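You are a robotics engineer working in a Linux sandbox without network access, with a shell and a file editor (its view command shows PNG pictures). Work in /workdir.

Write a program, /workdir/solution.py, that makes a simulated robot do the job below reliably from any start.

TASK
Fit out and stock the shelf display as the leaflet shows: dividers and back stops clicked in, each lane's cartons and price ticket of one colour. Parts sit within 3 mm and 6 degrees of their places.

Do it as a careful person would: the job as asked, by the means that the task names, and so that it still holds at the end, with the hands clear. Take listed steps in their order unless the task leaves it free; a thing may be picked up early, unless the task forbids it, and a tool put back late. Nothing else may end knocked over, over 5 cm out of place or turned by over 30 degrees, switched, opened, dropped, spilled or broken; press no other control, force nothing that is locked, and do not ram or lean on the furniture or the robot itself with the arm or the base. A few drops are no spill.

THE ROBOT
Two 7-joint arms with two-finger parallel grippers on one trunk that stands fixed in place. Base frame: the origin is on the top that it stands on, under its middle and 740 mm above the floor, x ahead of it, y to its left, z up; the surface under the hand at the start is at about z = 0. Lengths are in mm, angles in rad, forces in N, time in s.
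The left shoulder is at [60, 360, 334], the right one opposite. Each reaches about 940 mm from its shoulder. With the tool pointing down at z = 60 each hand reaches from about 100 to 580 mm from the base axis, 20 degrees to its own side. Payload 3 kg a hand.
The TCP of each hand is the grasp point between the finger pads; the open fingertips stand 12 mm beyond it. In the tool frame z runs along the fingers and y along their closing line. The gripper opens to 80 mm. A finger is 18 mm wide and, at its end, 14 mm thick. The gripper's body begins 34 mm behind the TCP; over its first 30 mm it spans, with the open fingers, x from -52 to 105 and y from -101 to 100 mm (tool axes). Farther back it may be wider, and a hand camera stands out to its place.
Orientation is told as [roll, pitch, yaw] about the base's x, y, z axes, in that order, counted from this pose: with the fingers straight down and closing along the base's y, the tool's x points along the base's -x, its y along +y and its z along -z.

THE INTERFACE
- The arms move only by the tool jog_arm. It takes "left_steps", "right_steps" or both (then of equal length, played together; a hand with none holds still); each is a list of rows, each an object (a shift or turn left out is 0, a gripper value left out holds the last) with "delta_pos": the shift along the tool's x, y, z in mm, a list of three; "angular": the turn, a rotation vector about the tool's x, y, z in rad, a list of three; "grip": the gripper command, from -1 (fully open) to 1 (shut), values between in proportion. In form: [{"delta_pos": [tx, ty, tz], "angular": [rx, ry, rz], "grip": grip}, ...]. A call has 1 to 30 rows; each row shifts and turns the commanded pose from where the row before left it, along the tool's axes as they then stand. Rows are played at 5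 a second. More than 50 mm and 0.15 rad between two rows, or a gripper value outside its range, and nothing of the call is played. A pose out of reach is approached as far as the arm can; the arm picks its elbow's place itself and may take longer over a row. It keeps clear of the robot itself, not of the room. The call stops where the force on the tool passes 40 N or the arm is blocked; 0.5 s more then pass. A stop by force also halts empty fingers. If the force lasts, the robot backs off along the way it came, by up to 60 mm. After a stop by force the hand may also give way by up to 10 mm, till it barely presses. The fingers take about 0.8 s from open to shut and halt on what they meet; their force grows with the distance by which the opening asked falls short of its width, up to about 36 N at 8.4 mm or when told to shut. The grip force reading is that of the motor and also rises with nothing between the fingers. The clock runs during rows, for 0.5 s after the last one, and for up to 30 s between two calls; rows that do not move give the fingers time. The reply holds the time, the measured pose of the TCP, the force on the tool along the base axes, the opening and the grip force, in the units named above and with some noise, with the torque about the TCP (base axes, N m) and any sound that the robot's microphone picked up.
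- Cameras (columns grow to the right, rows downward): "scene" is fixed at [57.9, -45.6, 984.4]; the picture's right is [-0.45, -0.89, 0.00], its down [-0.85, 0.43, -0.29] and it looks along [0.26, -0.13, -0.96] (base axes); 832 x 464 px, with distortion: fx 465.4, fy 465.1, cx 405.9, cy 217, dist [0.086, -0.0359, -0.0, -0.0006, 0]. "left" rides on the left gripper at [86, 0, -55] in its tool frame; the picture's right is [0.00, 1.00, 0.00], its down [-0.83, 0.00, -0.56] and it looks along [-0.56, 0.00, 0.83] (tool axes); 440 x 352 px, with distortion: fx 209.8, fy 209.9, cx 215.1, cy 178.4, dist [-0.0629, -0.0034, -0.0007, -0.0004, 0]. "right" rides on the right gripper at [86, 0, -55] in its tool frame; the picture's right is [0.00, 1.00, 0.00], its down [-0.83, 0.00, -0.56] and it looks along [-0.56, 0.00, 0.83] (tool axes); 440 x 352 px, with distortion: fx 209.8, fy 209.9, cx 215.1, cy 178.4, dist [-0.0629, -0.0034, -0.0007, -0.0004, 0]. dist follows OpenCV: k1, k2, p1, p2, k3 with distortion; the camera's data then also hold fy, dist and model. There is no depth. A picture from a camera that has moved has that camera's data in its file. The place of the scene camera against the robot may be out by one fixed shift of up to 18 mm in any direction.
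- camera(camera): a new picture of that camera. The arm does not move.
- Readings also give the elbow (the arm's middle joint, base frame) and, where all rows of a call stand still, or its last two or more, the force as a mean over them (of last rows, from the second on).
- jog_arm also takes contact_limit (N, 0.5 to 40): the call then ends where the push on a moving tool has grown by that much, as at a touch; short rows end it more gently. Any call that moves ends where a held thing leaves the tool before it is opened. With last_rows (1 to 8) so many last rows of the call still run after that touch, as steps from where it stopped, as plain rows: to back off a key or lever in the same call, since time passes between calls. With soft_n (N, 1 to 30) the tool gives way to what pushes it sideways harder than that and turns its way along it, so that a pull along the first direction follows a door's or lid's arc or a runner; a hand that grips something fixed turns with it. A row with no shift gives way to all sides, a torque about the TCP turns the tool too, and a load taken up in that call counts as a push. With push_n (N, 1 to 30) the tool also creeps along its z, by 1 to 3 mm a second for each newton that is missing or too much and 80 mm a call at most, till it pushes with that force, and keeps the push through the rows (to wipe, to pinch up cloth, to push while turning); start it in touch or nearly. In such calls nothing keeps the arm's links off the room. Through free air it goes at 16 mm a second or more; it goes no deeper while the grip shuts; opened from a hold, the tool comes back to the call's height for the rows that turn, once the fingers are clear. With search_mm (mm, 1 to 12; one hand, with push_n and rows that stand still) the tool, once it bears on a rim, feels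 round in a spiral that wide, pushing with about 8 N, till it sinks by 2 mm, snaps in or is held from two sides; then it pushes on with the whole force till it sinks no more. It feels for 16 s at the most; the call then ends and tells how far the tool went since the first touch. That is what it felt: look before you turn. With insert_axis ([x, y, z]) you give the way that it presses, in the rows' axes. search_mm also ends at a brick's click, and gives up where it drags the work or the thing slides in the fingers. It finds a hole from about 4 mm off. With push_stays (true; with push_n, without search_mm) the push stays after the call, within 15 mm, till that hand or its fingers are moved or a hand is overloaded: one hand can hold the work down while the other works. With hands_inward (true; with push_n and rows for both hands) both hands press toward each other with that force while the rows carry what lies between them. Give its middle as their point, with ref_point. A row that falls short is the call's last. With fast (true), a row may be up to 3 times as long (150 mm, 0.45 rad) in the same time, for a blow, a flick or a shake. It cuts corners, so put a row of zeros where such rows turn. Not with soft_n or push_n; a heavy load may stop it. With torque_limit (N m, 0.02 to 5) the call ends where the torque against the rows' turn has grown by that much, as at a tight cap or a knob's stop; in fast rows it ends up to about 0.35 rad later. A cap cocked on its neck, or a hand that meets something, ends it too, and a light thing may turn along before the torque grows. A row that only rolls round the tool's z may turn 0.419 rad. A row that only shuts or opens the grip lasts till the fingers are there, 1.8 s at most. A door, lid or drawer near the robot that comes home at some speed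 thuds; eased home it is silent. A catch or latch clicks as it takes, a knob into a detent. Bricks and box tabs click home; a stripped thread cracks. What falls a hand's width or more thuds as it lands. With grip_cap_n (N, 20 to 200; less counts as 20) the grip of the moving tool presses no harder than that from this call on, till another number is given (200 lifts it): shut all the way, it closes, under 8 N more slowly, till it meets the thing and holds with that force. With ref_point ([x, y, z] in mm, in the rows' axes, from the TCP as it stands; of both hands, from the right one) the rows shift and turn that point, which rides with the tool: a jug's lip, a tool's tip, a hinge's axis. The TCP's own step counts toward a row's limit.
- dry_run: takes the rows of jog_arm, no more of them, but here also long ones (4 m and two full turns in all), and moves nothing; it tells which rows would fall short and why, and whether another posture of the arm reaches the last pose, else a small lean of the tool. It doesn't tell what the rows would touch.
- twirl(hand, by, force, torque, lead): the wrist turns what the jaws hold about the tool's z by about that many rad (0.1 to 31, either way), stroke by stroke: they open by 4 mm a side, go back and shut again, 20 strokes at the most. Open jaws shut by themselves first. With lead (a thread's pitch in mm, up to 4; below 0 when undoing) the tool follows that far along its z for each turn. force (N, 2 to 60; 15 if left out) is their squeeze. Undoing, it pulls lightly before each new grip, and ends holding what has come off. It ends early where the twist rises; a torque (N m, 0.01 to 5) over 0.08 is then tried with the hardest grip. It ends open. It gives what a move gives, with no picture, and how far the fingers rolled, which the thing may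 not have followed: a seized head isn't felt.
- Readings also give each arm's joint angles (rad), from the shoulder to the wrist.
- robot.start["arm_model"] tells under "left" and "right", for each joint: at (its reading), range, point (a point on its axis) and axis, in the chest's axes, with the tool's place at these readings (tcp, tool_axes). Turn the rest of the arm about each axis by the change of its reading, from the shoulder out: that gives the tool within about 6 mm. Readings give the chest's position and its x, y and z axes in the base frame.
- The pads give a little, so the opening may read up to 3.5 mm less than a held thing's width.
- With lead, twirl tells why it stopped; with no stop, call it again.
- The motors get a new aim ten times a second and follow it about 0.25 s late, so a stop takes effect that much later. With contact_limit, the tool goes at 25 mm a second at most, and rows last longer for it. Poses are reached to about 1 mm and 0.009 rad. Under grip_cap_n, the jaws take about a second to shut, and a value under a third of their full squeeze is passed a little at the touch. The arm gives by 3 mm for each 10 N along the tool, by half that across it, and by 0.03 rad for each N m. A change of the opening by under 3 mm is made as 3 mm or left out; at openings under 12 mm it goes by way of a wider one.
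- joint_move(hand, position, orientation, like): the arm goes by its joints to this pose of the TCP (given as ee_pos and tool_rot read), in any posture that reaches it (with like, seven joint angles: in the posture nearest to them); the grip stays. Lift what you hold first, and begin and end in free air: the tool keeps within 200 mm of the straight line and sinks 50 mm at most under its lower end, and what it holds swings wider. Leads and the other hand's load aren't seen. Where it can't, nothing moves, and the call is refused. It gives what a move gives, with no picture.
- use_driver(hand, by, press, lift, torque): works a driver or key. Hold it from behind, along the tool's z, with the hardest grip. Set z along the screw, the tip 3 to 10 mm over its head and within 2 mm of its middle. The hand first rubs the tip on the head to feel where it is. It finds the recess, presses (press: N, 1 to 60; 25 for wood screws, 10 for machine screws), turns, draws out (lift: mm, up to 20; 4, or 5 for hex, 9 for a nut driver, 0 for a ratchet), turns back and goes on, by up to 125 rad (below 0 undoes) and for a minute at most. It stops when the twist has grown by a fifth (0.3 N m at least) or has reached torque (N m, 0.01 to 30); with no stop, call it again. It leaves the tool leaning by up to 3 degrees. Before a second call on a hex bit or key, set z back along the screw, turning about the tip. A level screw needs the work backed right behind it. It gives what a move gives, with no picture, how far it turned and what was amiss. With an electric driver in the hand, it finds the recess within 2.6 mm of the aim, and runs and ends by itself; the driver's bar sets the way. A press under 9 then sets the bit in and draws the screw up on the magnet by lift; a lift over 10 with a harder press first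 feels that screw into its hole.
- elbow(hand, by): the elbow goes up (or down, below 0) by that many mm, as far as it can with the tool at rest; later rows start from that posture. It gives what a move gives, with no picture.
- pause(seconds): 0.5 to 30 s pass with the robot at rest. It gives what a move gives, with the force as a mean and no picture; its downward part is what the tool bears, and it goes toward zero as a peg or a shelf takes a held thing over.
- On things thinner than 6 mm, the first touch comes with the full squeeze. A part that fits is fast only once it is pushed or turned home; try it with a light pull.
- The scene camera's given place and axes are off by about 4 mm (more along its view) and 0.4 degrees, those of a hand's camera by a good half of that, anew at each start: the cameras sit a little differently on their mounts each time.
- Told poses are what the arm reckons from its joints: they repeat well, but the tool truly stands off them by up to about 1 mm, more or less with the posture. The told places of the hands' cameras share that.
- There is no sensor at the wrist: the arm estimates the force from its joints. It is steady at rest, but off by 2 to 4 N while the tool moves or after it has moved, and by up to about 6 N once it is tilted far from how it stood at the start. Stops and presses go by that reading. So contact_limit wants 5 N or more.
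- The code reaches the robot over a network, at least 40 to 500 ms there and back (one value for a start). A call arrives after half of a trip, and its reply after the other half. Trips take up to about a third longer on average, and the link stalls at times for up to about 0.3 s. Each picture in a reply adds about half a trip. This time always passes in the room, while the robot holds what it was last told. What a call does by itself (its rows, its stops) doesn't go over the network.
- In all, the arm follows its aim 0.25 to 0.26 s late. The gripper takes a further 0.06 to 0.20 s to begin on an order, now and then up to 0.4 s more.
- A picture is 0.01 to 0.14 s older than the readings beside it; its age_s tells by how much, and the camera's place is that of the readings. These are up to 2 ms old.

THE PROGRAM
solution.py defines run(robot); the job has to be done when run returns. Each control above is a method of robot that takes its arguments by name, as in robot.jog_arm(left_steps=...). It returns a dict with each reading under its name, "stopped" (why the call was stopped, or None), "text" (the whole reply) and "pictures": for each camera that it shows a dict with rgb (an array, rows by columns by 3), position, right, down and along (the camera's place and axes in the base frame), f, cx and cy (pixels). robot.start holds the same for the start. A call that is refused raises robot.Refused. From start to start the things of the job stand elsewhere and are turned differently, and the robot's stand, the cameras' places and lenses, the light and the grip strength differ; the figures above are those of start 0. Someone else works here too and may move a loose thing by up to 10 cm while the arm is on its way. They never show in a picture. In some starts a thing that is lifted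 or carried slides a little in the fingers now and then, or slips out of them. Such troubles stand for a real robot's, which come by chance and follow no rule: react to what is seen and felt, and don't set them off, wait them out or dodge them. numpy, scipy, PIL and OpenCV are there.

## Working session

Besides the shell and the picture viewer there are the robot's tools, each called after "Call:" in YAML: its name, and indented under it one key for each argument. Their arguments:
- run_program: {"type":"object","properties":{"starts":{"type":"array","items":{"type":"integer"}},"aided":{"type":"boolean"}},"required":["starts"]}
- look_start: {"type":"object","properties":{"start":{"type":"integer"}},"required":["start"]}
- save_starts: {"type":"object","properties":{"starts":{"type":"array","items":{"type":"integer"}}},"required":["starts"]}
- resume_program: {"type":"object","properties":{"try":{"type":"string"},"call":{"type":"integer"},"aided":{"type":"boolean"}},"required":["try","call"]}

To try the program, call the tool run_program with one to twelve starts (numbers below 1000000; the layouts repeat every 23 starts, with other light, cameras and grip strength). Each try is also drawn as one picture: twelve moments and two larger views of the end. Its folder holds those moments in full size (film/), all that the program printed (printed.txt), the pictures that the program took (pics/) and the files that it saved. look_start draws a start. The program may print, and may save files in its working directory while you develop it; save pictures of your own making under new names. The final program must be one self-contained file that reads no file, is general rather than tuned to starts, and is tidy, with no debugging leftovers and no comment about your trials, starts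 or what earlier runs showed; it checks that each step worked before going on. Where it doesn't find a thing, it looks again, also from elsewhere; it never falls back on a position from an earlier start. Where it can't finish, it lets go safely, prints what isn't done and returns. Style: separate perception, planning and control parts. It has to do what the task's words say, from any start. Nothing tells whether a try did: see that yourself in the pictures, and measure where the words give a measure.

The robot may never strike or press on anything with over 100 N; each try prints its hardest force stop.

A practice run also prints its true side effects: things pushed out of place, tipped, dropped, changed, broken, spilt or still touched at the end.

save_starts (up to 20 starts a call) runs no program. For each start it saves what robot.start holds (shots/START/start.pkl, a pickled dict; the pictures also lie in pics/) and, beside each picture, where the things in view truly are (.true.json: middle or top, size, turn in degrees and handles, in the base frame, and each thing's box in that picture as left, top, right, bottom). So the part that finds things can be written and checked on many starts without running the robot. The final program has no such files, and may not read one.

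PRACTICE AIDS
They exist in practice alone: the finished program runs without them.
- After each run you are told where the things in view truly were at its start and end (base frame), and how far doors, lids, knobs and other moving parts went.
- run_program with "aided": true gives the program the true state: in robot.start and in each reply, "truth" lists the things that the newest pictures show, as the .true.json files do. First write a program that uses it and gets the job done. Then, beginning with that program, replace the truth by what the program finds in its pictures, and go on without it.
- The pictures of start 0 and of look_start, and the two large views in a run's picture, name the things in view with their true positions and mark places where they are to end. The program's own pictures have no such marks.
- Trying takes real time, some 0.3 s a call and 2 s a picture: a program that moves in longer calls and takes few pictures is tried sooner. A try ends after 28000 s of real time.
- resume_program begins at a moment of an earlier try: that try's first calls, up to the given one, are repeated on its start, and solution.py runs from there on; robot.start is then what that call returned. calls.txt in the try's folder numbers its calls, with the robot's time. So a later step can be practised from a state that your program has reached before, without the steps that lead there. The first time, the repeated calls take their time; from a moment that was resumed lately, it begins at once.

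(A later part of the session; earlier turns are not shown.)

```bash
cd /workdir; cat src/b_robot.py src/f_motion.py src/e_workplace.py
```

```text
# =============================================================================
# THE ROBOT'S BODY: kinematics and shape
# =============================================================================

HANDS = ("left", "right")
SHOULDER = {"left": np.array([60.0, 360.0, 334.0]), "right": np.array([60.0, -360.0, 334.0])}
JOINT_SIGN = {"left": np.array([-1.0, 1, -1, 1, -1, 1, -1]), "right": np.ones(7)}
MIRROR = {"left": np.array([1.0, -1, 1]), "right": np.ones(3)}
JOINT_LOW = np.array([-2.862, -1.728, -2.862, 0.105, -2.862, -0.576, -3.648])
JOINT_HIGH = np.array([2.862, 1.728, 2.862, 3.037, 2.862, 2.7, 2.077])
UPPER_ARM = np.array([82.5, 0.0, 316.0])
FOREARM = np.array([-82.5, 0.0, 384.0])
WRIST_TO_TCP = np.array([-88.0, 0.0, 207.0])
FULL_OPENING = 80.0
FINGER_REACH = 12.0

# Spheres (x, y, z, radius) that wrap the right arm's links, in the frames of link_frames().
LINK_SPHERES = [
    [(0, 0, -300, 76), (0, 0, -240, 66), (-70, 30, -290, 72), (-70, -30, -290, 72)],
    [(0, -74, 0, 58), (0, -30, -10, 60), (0, -30, -65, 58), (0, -8, -120, 58), (0, 0, -170, 58)],
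    [(0, 74, 0, 58), (0, 30, 10, 60), (0, 30, 65, 58), (0, 8, 120, 58), (0, 0, 170, 58)],
    [(0, 0, 216, 58), (20, 10, 260, 58), (82, 60, 316, 54), (70, 20, 305, 56)],
    [(0, -20, 0, 56), (0, -60, 0, 54), (-45, -25, 35, 58), (-82, 0, 75, 58), (-82, 0, 120, 58)],
    [(0, 0, -220, 58), (0, 45, -180, 52), (0, 78, -135, 42), (0, 88, -95, 42), (0, 85, -50, 45), (0, 78, 0, 54)],
    [(0, 0, 0, 56), (-45, 0, 0, 54), (-88, 0, -42, 52), (-88, 0, 0, 50), (-88, 0, 40, 50)],
    [(0, 0, -130, 50), (0, 68, -125, 36), (0, -68, -125, 36)]
    + [(0, y, z, 38) for y in (-72, -24, 24, 72) for z in (-90, -60)]
    + [(55, 0, -95, 25), (86, 0, -62, 26), (0, 40, -12, 26), (0, -40, -12, 26)],
]
SPHERE_LINK = np.concatenate([[link] * len(spheres) for link, spheres in enumerate(LINK_SPHERES)])
SPHERES = np.concatenate(LINK_SPHERES).astype(float)
HAND_LINK = 7
TRUNK = (Boxes.spanning((-70, 80, -45, 45, 0, 110))
         + Boxes.spanning((-30, 30, -25, 25, 0, 1200)).at(pose((0, 0, 100), rot_y(-0.22))))

# The robot keeps its hands out of a drum round each arm's foot.
FOOT_ROOM = Boxes.joined(Boxes.spanning((-103, 103, -20, 20, 0, 150)).at(flat_pose(*SHOULDER[hand][:2], k * np.pi / 8))
                         for hand in HANDS for k in range(8))

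PALM = Boxes.spanning((-23, 23, -103, 103, -50, -34), (-31, 31, -103, 103, -112, -50), (-53, -30, -19, 19, -81, -43),
                      (74, 108, -14, 14, -81, -48), (28, 80, -8, 8, -100, -68), (-48, 48, -92, 92, -160, -112))


def finger_boxes(opening):
    inner = opening / 2
    return Boxes.spanning(*[(-half, half, side * (inner + near), side * (inner + far), *span) for side in (-1, 1)
                            for half, near, far, span in ((9, 0, 14, (-3, 12)), (9.5, 6, 18, (-9, -3)),
                                                          (10, 10, 24, (-16, -9)), (11, 4, 28, (-34, -16)))])


def hand_boxes(opening):
    return PALM + finger_boxes(opening)


def link_frames(hand, joints):
    """(origin, axes) of the foot and the seven links, for one posture or an array of them."""
    q = np.asarray(joints, float) * JOINT_SIGN[hand]
    shoulder = np.broadcast_to(SHOULDER[hand], q.shape[:-1] + (3,))
    r1 = rot_z(q[..., 0])
    r2 = r1 @ rot_y(q[..., 1])
    r3 = r2 @ rot_z(q[..., 2])
    r4 = r3 @ rot_y(q[..., 3])
    r5 = r4 @ rot_z(q[..., 4])
    r6 = r5 @ rot_y(q[..., 5])
    elbow = shoulder + r3 @ UPPER_ARM
    wrist = elbow + r4 @ FOREARM
    return [(shoulder, rot_z(0 * q[..., 0])), (shoulder, r1), (shoulder, r2), (shoulder, r3), (elbow, r4),
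            (wrist, r5), (wrist, r6), (wrist + r6 @ WRIST_TO_TCP, r6 @ rot_z(q[..., 6]))]


def tool_pose(hand, joints):
    return pose(*link_frames(hand, joints)[HAND_LINK])


def sphere_places(hand, joints, load=None):
    """Middles of the arm's spheres, followed by those of the load (given in the tool's frame)."""
    frames = link_frames(hand, joints)
    local = [SPHERES[SPHERE_LINK == link, :3] * MIRROR[hand] for link in range(len(frames))]
    if load is not None:
        local[HAND_LINK] = np.vstack([local[HAND_LINK], load[:, :3]])
    return np.concatenate([origin[..., None, :] + points @ np.swapaxes(axes, -1, -2)
                           for (origin, axes), points in zip(frames, local)], -2)


def postures(hand, tool, count=72, margin=0.06):
    """All postures that reach the tool pose, sampled along the last joint."""
    sign = JOINT_SIGN[hand]
    q7 = np.linspace(JOINT_LOW[6] + margin + 1e-6, JOINT_HIGH[6] - margin - 1e-6, count) * sign[6]
    r6 = tool[:3, :3] @ rot_z(-q7)
    wrist = tool[:3, 3] - SHOULDER[hand] - r6 @ WRIST_TO_TCP
    upper, fore = np.linalg.norm(UPPER_ARM), np.linalg.norm(FOREARM)
    cosine = ((wrist ** 2).sum(1) - upper ** 2 - fore ** 2) / (2 * upper * fore)
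    q4 = np.arccos(np.clip(cosine, -1, 1)) + np.arcsin(UPPER_ARM[0] / upper) - np.arcsin(FOREARM[0] / fore)
    from_forearm = -(FOREARM + rot_y(-q4) @ UPPER_ARM)
    from_wrist = -np.einsum("nji,nj->ni", r6, wrist)
    ratio = from_forearm[:, 2] / np.hypot(from_wrist[:, 0], from_wrist[:, 2])
    possible = (cosine < 0.985) & (np.abs(ratio) < 1)
    found = []
    for wrist_side in (1, -1):
        q6 = wrap(wrist_side * np.arccos(np.clip(ratio, -1, 1)) - np.arctan2(from_wrist[:, 0], from_wrist[:, 2]))
        turned = np.einsum("nij,nj->ni", rot_y(q6), from_wrist)
        q5 = wrap(np.arctan2(from_forearm[:, 1], from_forearm[:, 0]) - np.arctan2(turned[:, 1], turned[:, 0]))
        r3 = r6 @ rot_y(-q6) @ rot_z(-q5) @ rot_y(-q4)
        for side in (1, -1):
            q1 = np.arctan2(side * r3[:, 1, 2], side * r3[:, 0, 2])
            q2 = side * np.arccos(np.clip(r3[:, 2, 2], -1, 1))
            q3 = np.arctan2(side * r3[:, 2, 1], -side * r3[:, 2, 0])
            q = np.stack([q1, q2, q3, q4, q5, q6, q7], 1) * sign
            found.append(q[possible & (limit_margin(q) >= margin)])
    return np.vstack(found)


def limit_margin(joints):
    return np.minimum(joints - JOINT_LOW, JOINT_HIGH - joints).min(-1)


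def jacobian(hand, frames):
    """Tool shift (in units of 300 mm) and turn for each joint's turn: shape (..., 6, 7)."""
    levers = np.stack([frames[HAND_LINK][0] - origin for origin, _ in frames[1:]], -1) / 300.0
    axes = np.stack([axes[..., :, 1 if k % 2 else 2] for k, (_, axes) in enumerate(frames[1:])], -1) * JOINT_SIGN[hand]
    return np.concatenate([np.cross(axes, levers, axis=-2), axes], -2)


def follow(hand, joints, tool, rounds=6):
    """The postures that reach a nearby tool pose with the least change, and whether they do."""
    joints = np.array(joints, float)
    for _ in range(rounds + 1):
        frames = link_frames(hand, joints)
        place, axes = frames[HAND_LINK]
        error = np.concatenate([(tool[:3, 3] - place) / 300.0, axial(tool[:3, :3] @ np.swapaxes(axes, -1, -2))], -1)
        if np.abs(error).max() < 1e-3:
            break
        jac = jacobian(hand, frames)
        square = jac @ np.swapaxes(jac, -1, -2) + 1e-4 * np.eye(6)
        joints += np.clip((np.swapaxes(jac, -1, -2) @ np.linalg.solve(square, error[..., None]))[..., 0], -0.4, 0.4)
    return joints, np.abs(error).max(-1) < 3e-3


# =============================================================================
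# PLANNING: postures and ways through free space
# =============================================================================

PARKED = np.array([0.0, -0.9, 0.0, 2.0, 0.0, 1.2, 0.0])
JOINT_SWEEP = np.array([800.0, 800, 550, 600, 280, 280, 130])
SELF_PAIRS = ((0, 5), (0, 6), (0, 7), (1, 5), (1, 6), (1, 7), (2, 6), (2, 7), (3, 7))


class Space:
    """The room as one arm meets it, with the other arm at rest and, maybe, a load in the hand."""

    def __init__(self, hand, obstacles, other_joints, load=None):
        self.hand, self.load = hand, load
        self.obstacles = obstacles + TRUNK
        self.radius, self.link = SPHERES[:, 3], SPHERE_LINK
        if load is not None:
            self.radius = np.concatenate([self.radius, load[:, 3]])
            self.link = np.concatenate([self.link, [HAND_LINK] * len(load)])
        self.other = sphere_places(other_hand(hand), other_joints)
        self.pairs = np.nonzero(sum(np.outer(self.link == a, self.link == b) for a, b in SELF_PAIRS))

    def clearance(self, joints, near_work=False):
        """Least distance for each posture. Near the work, the room of the hand itself is judged elsewhere."""
        places = sphere_places(self.hand, np.atleast_2d(joints), self.load)
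        spared = (self.link == HAND_LINK) & near_work
        outer = (self.link >= 2) & ~spared
        room = (self.obstacles.distance(places[:, outer]).min(-1) - self.radius[outer]).min(-1)
        i, j = self.pairs
        own = np.linalg.norm(places[:, i] - places[:, j], axis=-1) - self.radius[i] - self.radius[j]
        own[:, (self.link[i] == 0) & spared[j]] = np.inf
        square = (places ** 2).sum(-1)[..., None] - 2 * places @ self.other.T + (self.other ** 2).sum(-1)
        other = np.sqrt(np.maximum(square, 0)) - self.radius[:, None] - SPHERES[:, 3]
        other[:, np.outer(spared, np.isin(SPHERE_LINK, (0, HAND_LINK)))] = np.inf
        return np.minimum(room, np.minimum(own.min(-1), other.min((1, 2)) - 12.0))

    def line_is_free(self, a, b, margins):
        """Whether the straight way between two postures keeps the wanted room; less is asked near its ends."""
        length = np.linalg.norm((b - a) * JOINT_SWEEP)
        share = np.linspace(0, 1, int(length / 22) + 2)
        wanted = np.minimum(margins[1], np.minimum(margins[0] + 0.1 * share * length,
                                                   margins[2] + 0.1 * (1 - share) * length))
        for some in (slice(None, None, 6), slice(None)):
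            if (self.clearance(a + share[some, None] * (b - a)) < wanted[some] - 0.5).any():
                return False
        return True

    def way(self, start, goal, rng, margin=25.0):
        """Postures that lead from start to goal by free straight lines, or None."""
        ends = np.minimum(self.clearance([start, goal]) - 2.0, margin)

        def free(a, b):
            at = [ends[0] if q is start else ends[1] if q is goal else margin for q in (a, b)]
            return self.line_is_free(a, b, (at[0], margin, at[1]))

        if free(start, goal):
            return [goal]
        for rise in (60, 130, 220):
            raised = [follow(self.hand, q, shifted(tool_pose(self.hand, q), rise * Z))[0] for q in (start, goal)]
            chain = [start] + raised + [goal]
            if limit_margin(np.array(raised)).min() > 0.03 and all(map(free, chain, chain[1:])):
                return self._shortened(chain, free)[1:]
        chain = self._grow_trees(start, goal, free, rng)
        return chain and self._shortened(chain, free)[1:]

    @staticmethod
    def _shortened(chain, free):
        short, at = [chain[0]], 0
        while at < len(chain) - 1:
            at = next(k for k in range(len(chain) - 1, at, -1) if k == at + 1 or free(chain[at], chain[k]))
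            short.append(chain[at])
        return short

    @staticmethod
    def _grow_trees(start, goal, free, rng):
        """Grows a random tree from either end till the two meet."""
        trees = [[(start, None)], [(goal, None)]]

        def nearest(tree, q):
            return int(np.argmin([np.linalg.norm((node - q) * JOINT_SWEEP) for node, _ in tree]))

        def trail(tree, k):
            return [] if k is None else trail(tree, tree[k][1]) + [tree[k][0]]

        for turn in range(500):
            mine, theirs = trees[turn % 2], trees[1 - turn % 2]
            aim = start + rng.random() * (goal - start) + rng.normal(size=7) * (0.35 + turn / 400)
            aim = np.clip(aim, JOINT_LOW + 0.08, JOINT_HIGH - 0.08)
            k = nearest(mine, aim)
            step = aim - mine[k][0]
            node = mine[k][0] + step * min(1.0, 450 / np.linalg.norm(step * JOINT_SWEEP))
            if not free(mine[k][0], node):
                continue
            mine.append((node, k))
            k = nearest(theirs, node)
            if free(node, theirs[k][0]):
                chain = trail(mine, len(mine) - 1) + trail(theirs, k)[::-1]
                return chain[::-1] if turn % 2 else chain
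        return None

    def rated_postures(self, tools, near_work=False, margin=8.0, start=None):
        """Postures at the last tool pose, and their costs, in which the arm has followed all the poses; best first."""
        joints = postures(self.hand, tools[0]) if start is None else start
        joints = joints[np.abs(joints[:, 2]) < 1.6]
        cost = np.zeros(len(joints))
        for k, tool in enumerate(tools):
            if k and len(joints):
                joints, reached = follow(self.hand, joints, tool)
                keep = reached & (limit_margin(joints) > 0.04)
                joints, cost = joints[keep], cost[keep]
            if not len(joints):
                break
            room = self.clearance(joints, near_work)
            cost = np.maximum(cost, posture_cost(self.hand, joints) + 3 * np.exp(-np.maximum(room, 0) / 20))
            joints, cost = joints[room > margin], cost[room > margin]
        order = np.argsort(cost)
        return joints[order], cost[order]


def spheres_round(boxes):
    """Small spheres (x, y, z, radius) spread over the boxes."""
    points = [middle + grid_of(*[np.linspace(-h, h, int(h / 22) + 2) if h > 5 else [0.0] for h in half]) @ axes.T
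              for middle, half, axes in zip(boxes.middle, boxes.half, boxes.axes)]
    return np.pad(np.vstack(points), ((0, 0), (0, 1)), constant_values=9.0)


def other_hand(hand):
    return HANDS[1 - HANDS.index(hand)]


def posture_cost(hand, joints):
    """Low for an upright elbow, far from joint limits and from stretched or singular postures."""
    agility = np.linalg.svd(jacobian(hand, link_frames(hand, joints)), compute_uv=False)[:, -1]
    return (0.25 * joints[:, 2] ** 2 + 0.12 * joints[:, 4] ** 2 + 0.1 * joints[:, 0] ** 2
            + 3 * np.exp(-limit_margin(joints) / 0.12) + 4 * np.exp(-agility / 0.07))


def camera_pose(eye, heading, tilt):
    """A camera that looks down, tilted toward a heading, with the fingers on that side."""
    return pose(eye, rot_z(heading) @ rot_y(-tilt) @ np.array([[0.0, 1, 0], [1, 0, 0], [0, 0, -1]]))


def cameras_round(point, distance, heading):
    """Camera poses that show a point clear of the fingers, those nearest to the heading first."""
    for turn in (0, 0.35, -0.35, 0.7, -0.7):
        for tilt in (0.55, 0.35, 0.8):
            back = rot_z(heading + turn) @ rot_y(-tilt + 0.1) @ Z
            yield camera_pose(point + distance * back, heading + turn, tilt)


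# =============================================================================
# PERCEPTION: what is known of the workplace
# =============================================================================

BENCH_FRONT = -85.0
TALLEST = 270.0  # nothing on the bench stands higher than this
TALLEST_PART = 140.0
TALLEST_LOOSE = 90.0


@dataclass(eq=False)
class Part:
    kind: Kind
    colour: str
    pose: np.ndarray
    seat: Seat = None
    mishaps: Counter = field(default_factory=Counter)  # for each hand and grasp

    @property
    def edges(self):
        return self.kind.edges[self.colour]

    @property
    def name(self):
        return self.kind.name if len(self.kind.colours) == 1 else f"{self.colour} {self.kind.name}"

    def boxes(self):
        return self.kind.boxes.at(self.pose)

    def middle(self):
        return apply(self.pose, self.kind.middle)


class Workplace:
    """The bench and the things on it, as the pictures have shown them."""

    def __init__(self):
        self.ahead = self.right = 0.0
        self.leaflet = self.lanes = self.base = self.base_home = self.rack = self.tray = None
        self.parts, self.lost = [], []

    def holders(self):
        return [(holder, where) for holder, where in ((RACK, self.rack), (TRAY, self.tray)) if where is not None]

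    def left(self):
        """Where the kit ends to the left; other people's things may stand beyond."""
        boxes = Boxes.joined([holder.boxes().at(where) for holder, where in self.holders()] + [BASE_BOXES.at(self.base)])
        return boxes.corners()[..., 1].max() + 25

    def room(self, height=0.0):
        """Walls, leaflet and the bench, filled to a height; what is not known is taken to be full."""
        known = all(thing is not None for thing in (self.leaflet, self.base, self.rack))
        left = self.left() if known else -2500
        boxes = Boxes.spanning((BENCH_FRONT, 1500, -2500, 2500, -100, height if known else TALLEST_PART),
                               (self.ahead, 1500, -2500, 2500, 0, 2000), (-1000, 1500, -2500, self.right, 0, 2000),
                               (170, 400, left, 2500, 0, 75), (400, 1500, left, 2500, 0, TALLEST))
        return boxes + LEAFLET_BOXES.at(self.leaflet) if known else boxes

    def things(self, without=(), fine=True):
        """The base, the holders and the parts."""
        fixed = [holder.boxes().at(where) for holder, where in self.holders()]
        if self.base is not None:
            fixed.append((BASE_BOXES if fine else BASE_BULK).at(self.base))
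        return Boxes.joined(fixed + [part.boxes() for part in self.parts if part not in without])

    def candidates(self, seat):
        return [part for part in self.parts
                if part.kind is seat.kind and part.colour == seat.colour(self.lanes) and not part.seat]

    def open_seats(self, seats):
        return [seat for seat in seats if all(part.seat is not seat for part in self.parts)]

    def on_base(self):
        return [part for part in self.parts if part.seat or self.floor_at(part.middle()) == PLATE]

    def move_base(self, where):
        """Notes a new pose of the base, and of the parts that ride on it."""
        where = flat_pose(*where[:2, 3], yaw_of(where))
        for part in self.on_base():
            part.pose = where @ inverse(self.base) @ part.pose
        self.base = where

    def lose(self, part):
        part.seat = None
        self.parts = [other for other in self.parts if other is not part]
        self.lost.append(part)

    def note(self, part, where, seat=None):
        part.pose, part.seat = where, seat
        self.parts = [other for other in self.parts if other is not part] + [part]
        self.lost = [other for other in self.lost if other is not part]

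    def without(self, parts, base=False):
        other = copy.copy(self)
        other.parts, other.base = [part for part in self.parts if part not in parts], None if base else self.base
        return other

    def filled(self, seats):
        """The workplace as it will be once these seats are filled."""
        later = self
        for seat in seats:
            later = later.without(later.candidates(seat)[:1])
            later.parts.append(Part(seat.kind, seat.colour(self.lanes), self.base @ seat.pose, seat))
        return later

    def floor_at(self, point):
        """The height of what a thing would lie on there, or None beyond the kit's part of the bench."""
        if not (BENCH_FRONT < point[0] < self.ahead and self.right < point[1] < 640):
            return None
        boards = [(holder.boxes(), where) for holder, where in self.holders()] + [(BASE_BOXES, self.base)]
        for boxes, where in boards:
            if where is not None and boxes[:1].at(where).distance((point[0], point[1], 1.0))[0] <= 0:
                return 2 * boxes.half[0, 2]
        return 0.0

    def is_open_ground(self, point):
        """Whether a part of the kit could be at this spot."""
        spot = np.array([point[0], point[1], 30.0])
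        return (self.floor_at(point) is not None and point[1] < self.left() + 100
                and LEAFLET_BOXES.at(self.leaflet).distance(spot).min() > 5)

    def note_walls(self, views):
        """The walls stand where the bench is seen to end, and beyond wherever the arms have been."""
        arms = np.vstack([sphere_places(hand, views[0].joints[hand]) for hand in HANDS])
        radius = np.tile(SPHERES[:, 3], 2)
        ahead, right = bench_ends(views)
        self.ahead, self.right = max(ahead, (arms[:, 0] + radius).max()), min(right, (arms[:, 1] - radius).min())

    def read_survey(self, views):
        """Finds the kit as it was laid out, and tells what is missing."""
        def on_board(point):
            return None if self.floor_at(point) is None else BOARD

        self.base = self.base_home = find_base(views)
        self.leaflet, self.lanes = find_leaflet(views)
        headers = find_loose(views, HEADER, "yellow", HEADER.rests[:1], on_board, Boxes())[:2]
        self.rack = find_holder(RACK, [where @ like @ inverse(RACK.poses()[-1][1]) for _, where in headers
                                       for like in HEADER.likenesses], views)
        stops = find_loose(views, STOP, "purple", STOP.rests[:1], on_board, Boxes())[:3]
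        self.tray = find_holder(TRAY, [where @ inverse(stand) for _, where in stops for stand in TRAY_STOPS], views)
        self.parts = [Part(kind, kind.colours[0], where @ stand)
                      for holder, where in self.holders() for kind, stand in holder.poses()]
        tickets = [part for part in self.parts if part.kind is TICKET]
        for ticket, colour in zip(tickets, ticket_colours(views, [part.pose for part in tickets], self.things(tickets))):
            ticket.colour = colour
        missing = [name for name in ("leaflet", "base", "rack", "tray") if getattr(self, name) is None]
        for kind, colour, count in [(STOP, "purple", 3)] + [(CARTON, colour, 2) for colour in LANE_COLOURS]:
            found = find_loose(views, kind, colour, kind.rests, self.floor_at, self.things())
            found = [Part(kind, colour, where) for score, where in found[:count] if score > 0.12]
            self.parts += found
            missing += [kind.name] * (count - len(found))
        return missing

    def marks(self):
        """Things that stand flat and sharp enough to calibrate the cameras on."""
        return ([(BASE_EDGES[::2], self.base)] + [(holder_model(holder)[0], where) for holder, where in self.holders()]
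                + [(part.edges, part.pose) for part in self.parts if part.kind is CARTON and part.pose[2, 2] > 0.999])
```

```bash
cd /workdir; cat src/g_grasps.py src/g_routes.py
```

```text
# =============================================================================
# PLANNING: grasps, and how a hand gets to a part or to its place
# =============================================================================

HEADROOM = 32.0  # how far a travelling hand or load stays above the parts
TAKING_PLAY = 2.5  # the least room between an open finger and a part that is to be taken
# Ways up from a grasp: the heading from the line away from the shoulder, the length along it, and the tool's outward lean.
SLANTS = [(0, 0, 0), (0, 70, 0), (0, 60, -0.35), (0, 70, 0.35), (0, 100, -0.6), (0, 130, 0.6), (np.pi, 70, 0),
          *[(turn, 70, lean) for lean in (0, -0.4) for turn in (1.3, -1.3)]]
PAD_POINTS = grid_of(np.arange(-8.5, 9), [0.0], np.arange(-2.5, 12))  # one to a square mm


@dataclass(eq=False)
class Grasp:
    """The tool's pose in a part's frame, and the part's width there. Only a firm grasp puts a part into its seat."""
    tool: np.ndarray
    width: float
    cost: float
    firm: bool


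def pinches(kind, axis, width, tips, leans, cost=0.0, toward=-Z, skew=0.0, firm=True):
    """Grasps with the fingertips at these points, leaning about their closing line by some degrees from a direction.

    Those that leave the pads too little to hold, or bring the palm against the part, are left out."""
    found = []
    for tip, lean, closing in itertools.product(tips, np.radians(leans), (axis, -axis)):
        along = rot_of(lean * axis) @ toward
        axes = np.column_stack([np.cross(closing, along), closing, along])
        tool = pose(np.array(tip) - FINGER_REACH * along, axes)
        held = (kind.boxes.distance(apply(tool, PAD_POINTS + (width / 2 - 0.5) * Y)).min(1) < 0).sum()
        if held >= 15 and PALM.at(tool).gap(kind.boxes) > 2:
            found.append(Grasp(pose(turn=rot_z(skew)) @ tool, width, cost + abs(lean) + 25 / held, firm))
    return found


def both_ways(*values):
    return sorted({side * value for value in values for side in (-1, 1)}, key=abs)


def flat_pinches(kind, axis, width, spot, normal):
    """Grasps of a flat part's edges, for when it lies on either face; the fingertips stay 0.7 mm over the bench."""
    depth = kind.size @ normal / 2 - 0.7
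    return [grasp for side in (-1, 1) for grasp in
            pinches(kind, axis, width, [spot - side * depth * normal], [0], toward=-side * normal, firm=False)]


def divider_grasps(kind):
    leans = both_ways(0, 15, 30, 40)
    return (pinches(kind, X, 7, [(0, 9, 31)], leans) + pinches(kind, X, 7, [(0, 28, 33), (0, -14, 27)], leans, 0.6)
            + pinches(kind, X, 7, [(0, 58, 34), (0, -45, 20)], both_ways(0, 10, 25), 1.0, firm=False)
            + flat_pinches(kind, Z, 50, np.array([0, 55, 25]), X))


def stop_grasps(kind):
    return (pinches(kind, Y, 4, [(0, -15, 42)], both_ways(0, 15, 30, 45))
            + pinches(kind, Y, 4, [(x, -15, 46) for x in (-9, 0, 9)], both_ways(0, 15, 30), 0.8)
            + pinches(kind, X, 36, [(0, y, 50) for y in (-20, -15, -10)], both_ways(0, 20), 1.0, firm=False)
            + pinches(kind, X, 36, [(0, y, 3) for y in (-4, 4, 9)], both_ways(0, 15, 30), toward=-Y, firm=False)
            + pinches(kind, X, 36, [(0, -9.3, 7.7)], [45], 1.0, toward=-Y, firm=False)
            + pinches(kind, X, 36, [(0, -2, 9)], (-10, -30, -50), toward=Y, firm=False)
            + [grasp for side in (-1, 1) for grasp in
               pinches(kind, Z, 6, [(6 * side, 7, 3)], [0], toward=-side * X, firm=False)])


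def fence_grasps(kind):
    leans = both_ways(0, 8, 15, 30, 45)
    return (pinches(kind, Y, 3, [(0, 0, 21), (0, 0, 27)], leans)
            + pinches(kind, Y, 3, [(x, 0, 25) for x in (-13, 13)], leans, 0.6)
            + pinches(kind, X, 44, [(0, 0, 24)], leans)
            + pinches(kind, X, 44, [(0, y, 30) for y in (-5, 0, 5)], leans, 0.4)
            + flat_pinches(kind, X, 44, np.array([0, 0, 10]), Y))


def carton_grasps(kind):
    leans = both_ways(0, 8, 15, 30, 45, 60)
    return (pinches(kind, X, 50, [(0, 0, 54)], leans) + pinches(kind, X, 50, [(0, 0, 61)], leans, 0.2)
            + pinches(kind, X, 50, [(0, 0, 67), (0, 0, 71)], leans, 0.6)
            + pinches(kind, X, 50, [(0, y, 68) for y in (-8, 8)], leans, 1.0)
            + pinches(kind, Y, 34, [(0, 0, 62)], leans, 0.2) + pinches(kind, Y, 34, [(0, 0, 69)], leans, 0.8)
            + pinches(kind, Y, 34, [(x, 0, 64) for x in (-15, 15)], leans, 0.7)
            + [grasp for skew in both_ways(0.2, 0.4) for grasp in
               pinches(kind, Y, 34, [(x, 0, 62) for x in (-12, 12)], both_ways(15, 45), 2.5, skew=skew, firm=False)])


def ticket_grasps(kind):
    leans = both_ways(0, 4, 8, 14, 22, 30, 40, 50, 58)
    return (pinches(kind, X, 48, [(0, 0, 16), (0, 0, 22)], leans)
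            + pinches(kind, X, 48, [(0, y, z) for y in (-4, 4) for z in (17, 22)], leans, 0.5)
            + pinches(kind, Y, 3, [(0, 0, 16)], both_ways(0, 15, 30))
            + flat_pinches(kind, X, 48, np.array([0, 0, 7]), Y))


GRASPS = {DIVIDER: divider_grasps(DIVIDER), STOP: stop_grasps(STOP), FENCE: fence_grasps(FENCE),
          CARTON: carton_grasps(CARTON), TICKET: ticket_grasps(TICKET),
          HEADER: pinches(HEADER, Y, 4, [(0, 0, 106)], both_ways(0, 15, 30)),
          **{kind: pinches(kind, Y, kind.size[1], [(0, 0, max(1.5, kind.size[2] - 14))], [0]) for kind, _ in HANDLES}}


@dataclass
class Access:
    """How a hand gets down to a grasp: tool poses from over the `height` on, and postures for the first of them."""
    hand: str
    grasp: Grasp
    opening: float
    height: float
    tools: list
    joints: np.ndarray
    costs: np.ndarray

    @property
    def cost(self):
        return self.costs[0]


class Station:
    """A pose at which a part can be taken or left, with what stands round it.

    `rim` is the height of the socket or clip there, and `cost` that of the part's further way."""

    def __init__(self, place, part, where, cost=0.0, seat=None, rim=0.0):
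        self.part, self.where, self.cost, self.seat, self.rim = part, where, cost, seat, rim
        self.on_base = inverse(place.base) @ where if abs(where[2, 3] - PLATE) < 0.01 else None
        self.room = place.room()
        self.fine = self.room + place.things([part]) + FOOT_ROOM
        self.coarse = self.room + place.things([part], fine=False)
        self.spaces = {hand: Space(hand, self.coarse, PARKED) for hand in HANDS}
        self.finger_room = functools.cache(self._finger_room)
        self.postures = functools.cache(self._postures)
        self.access = functools.cache(self._access)

    def _finger_room(self, grasp):
        """The widest useful opening that fits there, and what the tightness costs."""
        tool = self.where @ grasp.tool
        palm_room = PALM.at(tool).gap(self.fine) if tool[2, 2] < -0.45 else 0
        if palm_room > 2:
            for play, room in ((7, 1.5), (5, 1.5), (3.5, 1.5), (TAKING_PLAY, 1), (1.6, 0)):
                opening = min(grasp.width + 2 * play + 24 * (not grasp.firm and self.part.kind is CARTON), FULL_OPENING)
                if finger_boxes(opening).at(tool).gap(self.fine) > room:
                    return opening, 1.0 / play + 1.5 * np.exp(-palm_room / 4)
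        return 0.0, np.inf

    def _postures(self, hand, grasp):
        return self.spaces[hand].rated_postures([self.where @ grasp.tool], near_work=True)

    def least_cost(self, hand, grasp, taking):
        """A cost that the access with this hand and grasp will not fall below."""
        opening, tightness = self.finger_room(grasp) if grasp.firm or not self.seat else (0.0, np.inf)
        if opening < grasp.width + 2 * TAKING_PLAY * taking:
            return np.inf
        return tightness + self.postures(hand, grasp)[1].min(initial=np.inf)

    def _ways_up(self, hand, grasp, opening):
        """Chains of tool poses: straight up, or else slanting off, as near the arm's own foot or at full stretch."""
        tool = self.where @ grasp.tool
        body = hand_boxes(opening) + self.part.kind.boxes.at(inverse(grasp.tool))
        outward = unit((tool[:3, 3] - SHOULDER[hand]) * (1, 1, 0))
        for (turn, length, lean), height in itertools.product(SLANTS, (TALLEST_PART, TALLEST_LOOSE)):
            top = moved(tool, np.concatenate([length * rot_z(turn) @ outward, lean * np.cross(Z, outward)]))
            top = shifted(top, (height + HEADROOM - body.at(top).corners()[..., 2].min()) * Z)
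            lows = [[shifted(tool, low * Z)] for low in (35, 55, 85) if low < top[2, 3] - tool[2, 3]]
            detour = 0.003 * length + abs(lean) + 0.8 * (height < TALLEST_PART)
            yield height, [[tool, *low, top] for low in (lows if length else [[]])], detour

    def _is_free(self, tools, grasp, opening):
        load = self.part.kind.boxes.at(inverse(grasp.tool))
        for tool in spaced(tools, 15)[1:]:
            aside = np.linalg.norm(tool[:2, 3] - tools[0][:2, 3]) > 1
            if (PALM.at(tool).gap(self.fine) < 2 + 3 * aside
                    or finger_boxes(opening).at(tool).gap(self.fine) < 4 * aside
                    or load.at(tool).gap(self.coarse if aside else self.room) < 1 + 5 * aside):
                return False
        return hand_boxes(opening).at(tools[-1]).gap(self.fine) > 15

    def _access(self, hand, grasp):
        opening, tightness = self.finger_room(grasp)
        start, least = self.postures(hand, grasp)
        found = []
        for height, chains, detour in self._ways_up(hand, grasp, opening):
            for tools in chains:
                joints, costs = self.spaces[hand].rated_postures(spaced(tools, 50), near_work=True, start=start[:30:2])
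                if not len(joints):
                    break
                if self._is_free(tools, grasp, opening):
                    found.append(Access(hand, grasp, opening, height, tools[::-1], joints, costs + tightness + detour))
                    break
            if found and (found[-1].cost < least[0] + tightness + 1.2 or len(found) > 2):
                break
        return min(found, key=lambda access: access.cost, default=None)


# =============================================================================
# PLANNING: from where a part is to its place, by way of regrasps if need be
# =============================================================================

USUAL_COST = 1.3  # of an access
REGRASP_COST = 4.0
MISHAP_COST = 2.0
STAND_OFF = 70.0  # how far a hand stands back from the other before and after a handover


@dataclass
class Handover:
    """Where a part is passed on in the air, with the postures of the giving hand and of the one that stands off."""
    where: np.ndarray
    giver: np.ndarray
    taker: np.ndarray
    cost: float


@dataclass
class Carry:
    """A part's way from one station to another: in one grasp, or from hand to hand."""
    cost: float
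    source: Station
    take: Access
    target: Station
    leave: Access
    handover: Handover = None


@dataclass
class Hold:
    """A part in a hand: its pose in the tool's frame, the grasp in which it was taken, and where it is to go."""
    part: Part
    hand: str
    pose: np.ndarray
    grasp: Grasp
    target: Station
    tries: int = 0

    def boxes(self):
        return self.part.kind.boxes.at(self.pose)

    def true_grasp(self):
        return Grasp(inverse(self.pose), self.grasp.width, self.grasp.cost, self.grasp.firm)


def cheapest(trials, limit=np.inf):
    """Each trial yields rising costs and at last its plan; the cheapest goes on, and those far on are favoured."""
    queue = [(0.0, 0, k, trial) for k, trial in enumerate(trials)]
    while queue:
        _, stage, k, trial = heapq.heappop(queue)
        found = next(trial, np.inf)
        if not isinstance(found, float):
            return found
        if found < limit:
            heapq.heappush(queue, (found - 0.25 * stage, stage + 1, k, trial))
    return None


def accesses(cost, ends):
    """A trial of the accesses (station, hand, grasp, taking), quick checks first; returns the cost and the accesses."""
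    costs, found = [USUAL_COST] * len(ends), []
    yield cost + sum(costs)
    for k, (station, hand, grasp, taking) in enumerate(ends):
        costs[k] = float(station.least_cost(hand, grasp, taking))
        yield cost + sum(costs)
    for k, (station, hand, grasp, _) in enumerate(ends):
        found.append(station.access(hand, grasp))
        costs[k] = float(found[-1].cost) if found[-1] else np.inf
        yield cost + sum(costs)
    return cost + sum(costs), found


def direct_trial(source, target, hand, grasp, backward):
    order = -1 if backward else 1
    ends = [(source, hand, grasp, True), (target, hand, grasp, False)]
    cost = grasp.cost + target.cost + MISHAP_COST * source.part.mishaps[hand, grasp]
    cost, found = yield from accesses(cost, ends[::order])
    take, leave = found[::order]
    yield Carry(cost, source, take, target, leave)


def backed(tool, distance):
    return tool @ pose(-distance * Z)


@functools.cache
def handover_room(given, taken):
    """The least gap between two hands that pass a part on in these grasps."""
    giver, taker = (hand_boxes(grasp.width + 14) for grasp in (given, taken))
    return min(min(giver.at(given.tool).gap(taker.at(backed(taken.tool, back))),
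                   giver.at(backed(given.tool, back)).gap(taker.at(taken.tool))) for back in (0, 15, 35, STAND_OFF))


def find_handover(place, kind, hand, given, taken):
    """A handover from `hand` to the other, low over the bench, with both tools slanting down toward the part."""
    obstacles = place.room(TALLEST_PART)
    ahead, toward = given.tool[:3, 2], taken.tool[:3, 2]
    across = unit(ahead - toward) * (1 if hand == "right" else -1)
    up = -unit(ahead + toward)
    level = np.array([np.cross(across, up), across, up])
    hands = Boxes.joined(hand_boxes(grasp.width + 14).at(grasp.tool) for grasp in (given, taken)) + kind.boxes
    found = []
    for (x, y), yaw, tilt in itertools.product(((400, 0), (400, -120), (330, -50)), (0, 0.5, -0.5), (0, 0.4, -0.4)):
        where = pose((x, y, 0), rot_z(yaw) @ rot_y(tilt) @ level)
        where = shifted(where, (TALLEST_PART + HEADROOM + 10 - hands.at(where).corners()[..., 2].min()) * Z)
        giving, taking = where @ given.tool, where @ taken.tool
        if hands.at(where).gap(obstacles) < 25:
            continue
        givers, first = Space(hand, obstacles, PARKED).rated_postures([backed(giving, STAND_OFF), giving], margin=15)
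        if len(givers):
            takers, second = Space(other_hand(hand), obstacles, givers[0]).rated_postures(
                spaced([taking, backed(taking, STAND_OFF)], 35), near_work=True, margin=15)
            if len(takers):
                found.append(Handover(where, givers[0], takers[0], first[0] + second[0]))
                if found[-1].cost < 2:
                    break
    return min(found, key=lambda handover: handover.cost, default=None)


def passed_trial(place, source, target, hand, given, taken):
    ends = [(source, hand, given, True), (target, other_hand(hand), taken, False)]
    cost = REGRASP_COST + given.cost + taken.cost + target.cost + MISHAP_COST * source.part.mishaps[hand, given]
    cost, (take, leave) = yield from accesses(cost + 1.0, ends)
    handover = handover_room(given, taken) > 6 and find_handover(place, source.part.kind, hand, given, taken)
    if handover:
        yield cost + handover.cost / 2 - 1.0
        yield Carry(cost + handover.cost / 2 - 1.0, source, take, target, leave, handover)


def best_carry(place, source, targets, limit=np.inf, backward=False):
    """The cheapest carry to any of the targets. A part that lies may go from hand to hand, which sets it upright."""
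    grasps = [grasp for grasp in GRASPS[source.part.kind] if (source.where @ grasp.tool)[2, 2] < -0.45]
    trials = [direct_trial(source, target, hand, grasp, backward) for target in targets for grasp in grasps
              for hand in HANDS]
    if not is_upright(source.where):
        upright = [grasp for grasp in GRASPS[source.part.kind] if grasp.firm and grasp.cost < 1.2]
        trials += [passed_trial(place, source, target, hand, given, taken) for target in targets for given in grasps
                   for taken in upright if is_upright(target.where) and given.tool[:3, 2] @ taken.tool[:3, 2] < 0.3
                   for hand in HANDS]
    return cheapest(trials, limit)


def best_access(station, taking, limit=np.inf):
    def trial(hand, grasp):
        _, (access,) = yield from accesses(grasp.cost, [(station, hand, grasp, taking)])
        yield access

    return cheapest((trial(hand, grasp) for grasp in GRASPS[station.part.kind] for hand in HANDS), limit)


def is_vacant(place, part, where):
    """Whether no other loose part stands where this one would."""
    others = Boxes.joined(other.boxes() for other in place.parts if other is not part and not other.seat)
    return part.kind.boxes.at(where).gap(others) > 0


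def seat_stations(place, part, seat):
    return [Station(place, part, place.base @ seat.pose @ like, 0.3 * k, seat, part.kind.rim)
            for k, like in enumerate(part.kind.likenesses) if is_vacant(place, part, place.base @ seat.pose)]


def bench_spots(place, part, count, away=()):
    """Free spots on the bench with the most room round them, preferring those that both hands reach."""
    spots = grid_of(np.arange(160, place.ahead - 110, 15.0), np.arange(place.right + 120, place.left(), 15.0), [8.0])
    around = place.room()[1:] + place.things([part], fine=False) + FOOT_ROOM
    room = around.distance(spots).min(-1) - part.kind.size[:2].max() / 2
    reach = np.array([np.linalg.norm((spots - SHOULDER[hand])[:, :2], axis=1) for hand in HANDS])
    awkward = (np.maximum(reach - 680, 0) + np.maximum(290 - reach, 0)).clip(0, 150).sum(0)
    merit = np.where(room > 20, np.minimum(room, 70) - 0.3 * awkward, -np.inf)
    for point in away:
        merit[np.linalg.norm((spots - point)[:, :2], axis=1) < 170] = -np.inf
    found = []
    while len(found) < count and merit.max(initial=-np.inf) > -np.inf:
        found.append(spots[merit.argmax(), :2])
        merit[np.linalg.norm(spots[:, :2] - found[-1], axis=1) < 100] = -np.inf
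    return found


def bench_stations(place, part, rest, count, away=()):
    """Spots on the bench for a part that rests on one of its faces."""
    rest = shifted(rest, -apply(rest, part.kind.middle) * (1, 1, 0))
    return [Station(place, part, flat_pose(*spot, yaw) @ rest) for spot in bench_spots(place, part, count, away)
            for yaw in np.arange(0, 2 * np.pi / len(part.kind.likenesses), np.pi / 4)]


def resting_stations(place, part):
    """Where a part can wait between two carries."""
    kind = part.kind
    lying = [] if is_upright(part.pose) else bench_stations(place, part, kind.rest_of(part.pose), 2)
    if kind in (CARTON, STOP):
        return lying + bench_stations(place, part, np.eye(4), 4)
    clips = [Station(place, part, where @ stand @ like, 1.0, rim=CLIP_HEIGHT) for holder, where in place.holders()
             for held, stand in holder.poses() if held.size[:2].min() == kind.size[:2].min() for like in kind.likenesses]
    slots = [Station(place, part, place.base @ seat.pose @ like, rim=TICKET.rim) for seat in place.open_seats(SEATS)
             if kind in (FENCE, TICKET) and seat.kind is TICKET for like in kind.likenesses]
    return lying + [station for station in clips + slots if is_vacant(place, part, station.where)
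                    and (part not in place.parts or misplacement(kind, station.where, part.pose)[0] > 10)]


def waypoints(place, part, targets, limit=np.inf):
    """Ever more resting stations from which a part gets on to the targets: in one carry, then in two."""
    waiting, ends = resting_stations(place, part), list(targets)
    for _ in range(2):
        onward = [(rest, best_carry(place, rest, ends, limit - REGRASP_COST - 2, backward=True)) for rest in waiting]
        waiting = [rest for rest, carry in onward if not carry]
        for rest, carry in onward:
            if carry:
                rest.cost += REGRASP_COST + carry.cost
                ends.append(rest)
        yield ends[len(targets):]


def route(place, part, seat, limit=np.inf):
    """The first carry of a part's cheapest way to its seat, with the cost of the whole way; None if there is none."""
    source, targets = Station(place, part, part.pose), seat_stations(place, part, seat)
    best = best_carry(place, source, targets, limit)
    limit = best.cost if best else limit
    if limit > REGRASP_COST + 5 and best_access(source, True) and any(best_access(end, False) for end in targets):
        for rests in waypoints(place, part, targets, limit):
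            best = best_carry(place, source, rests, limit) or best
            if best:
                break
    return best
```

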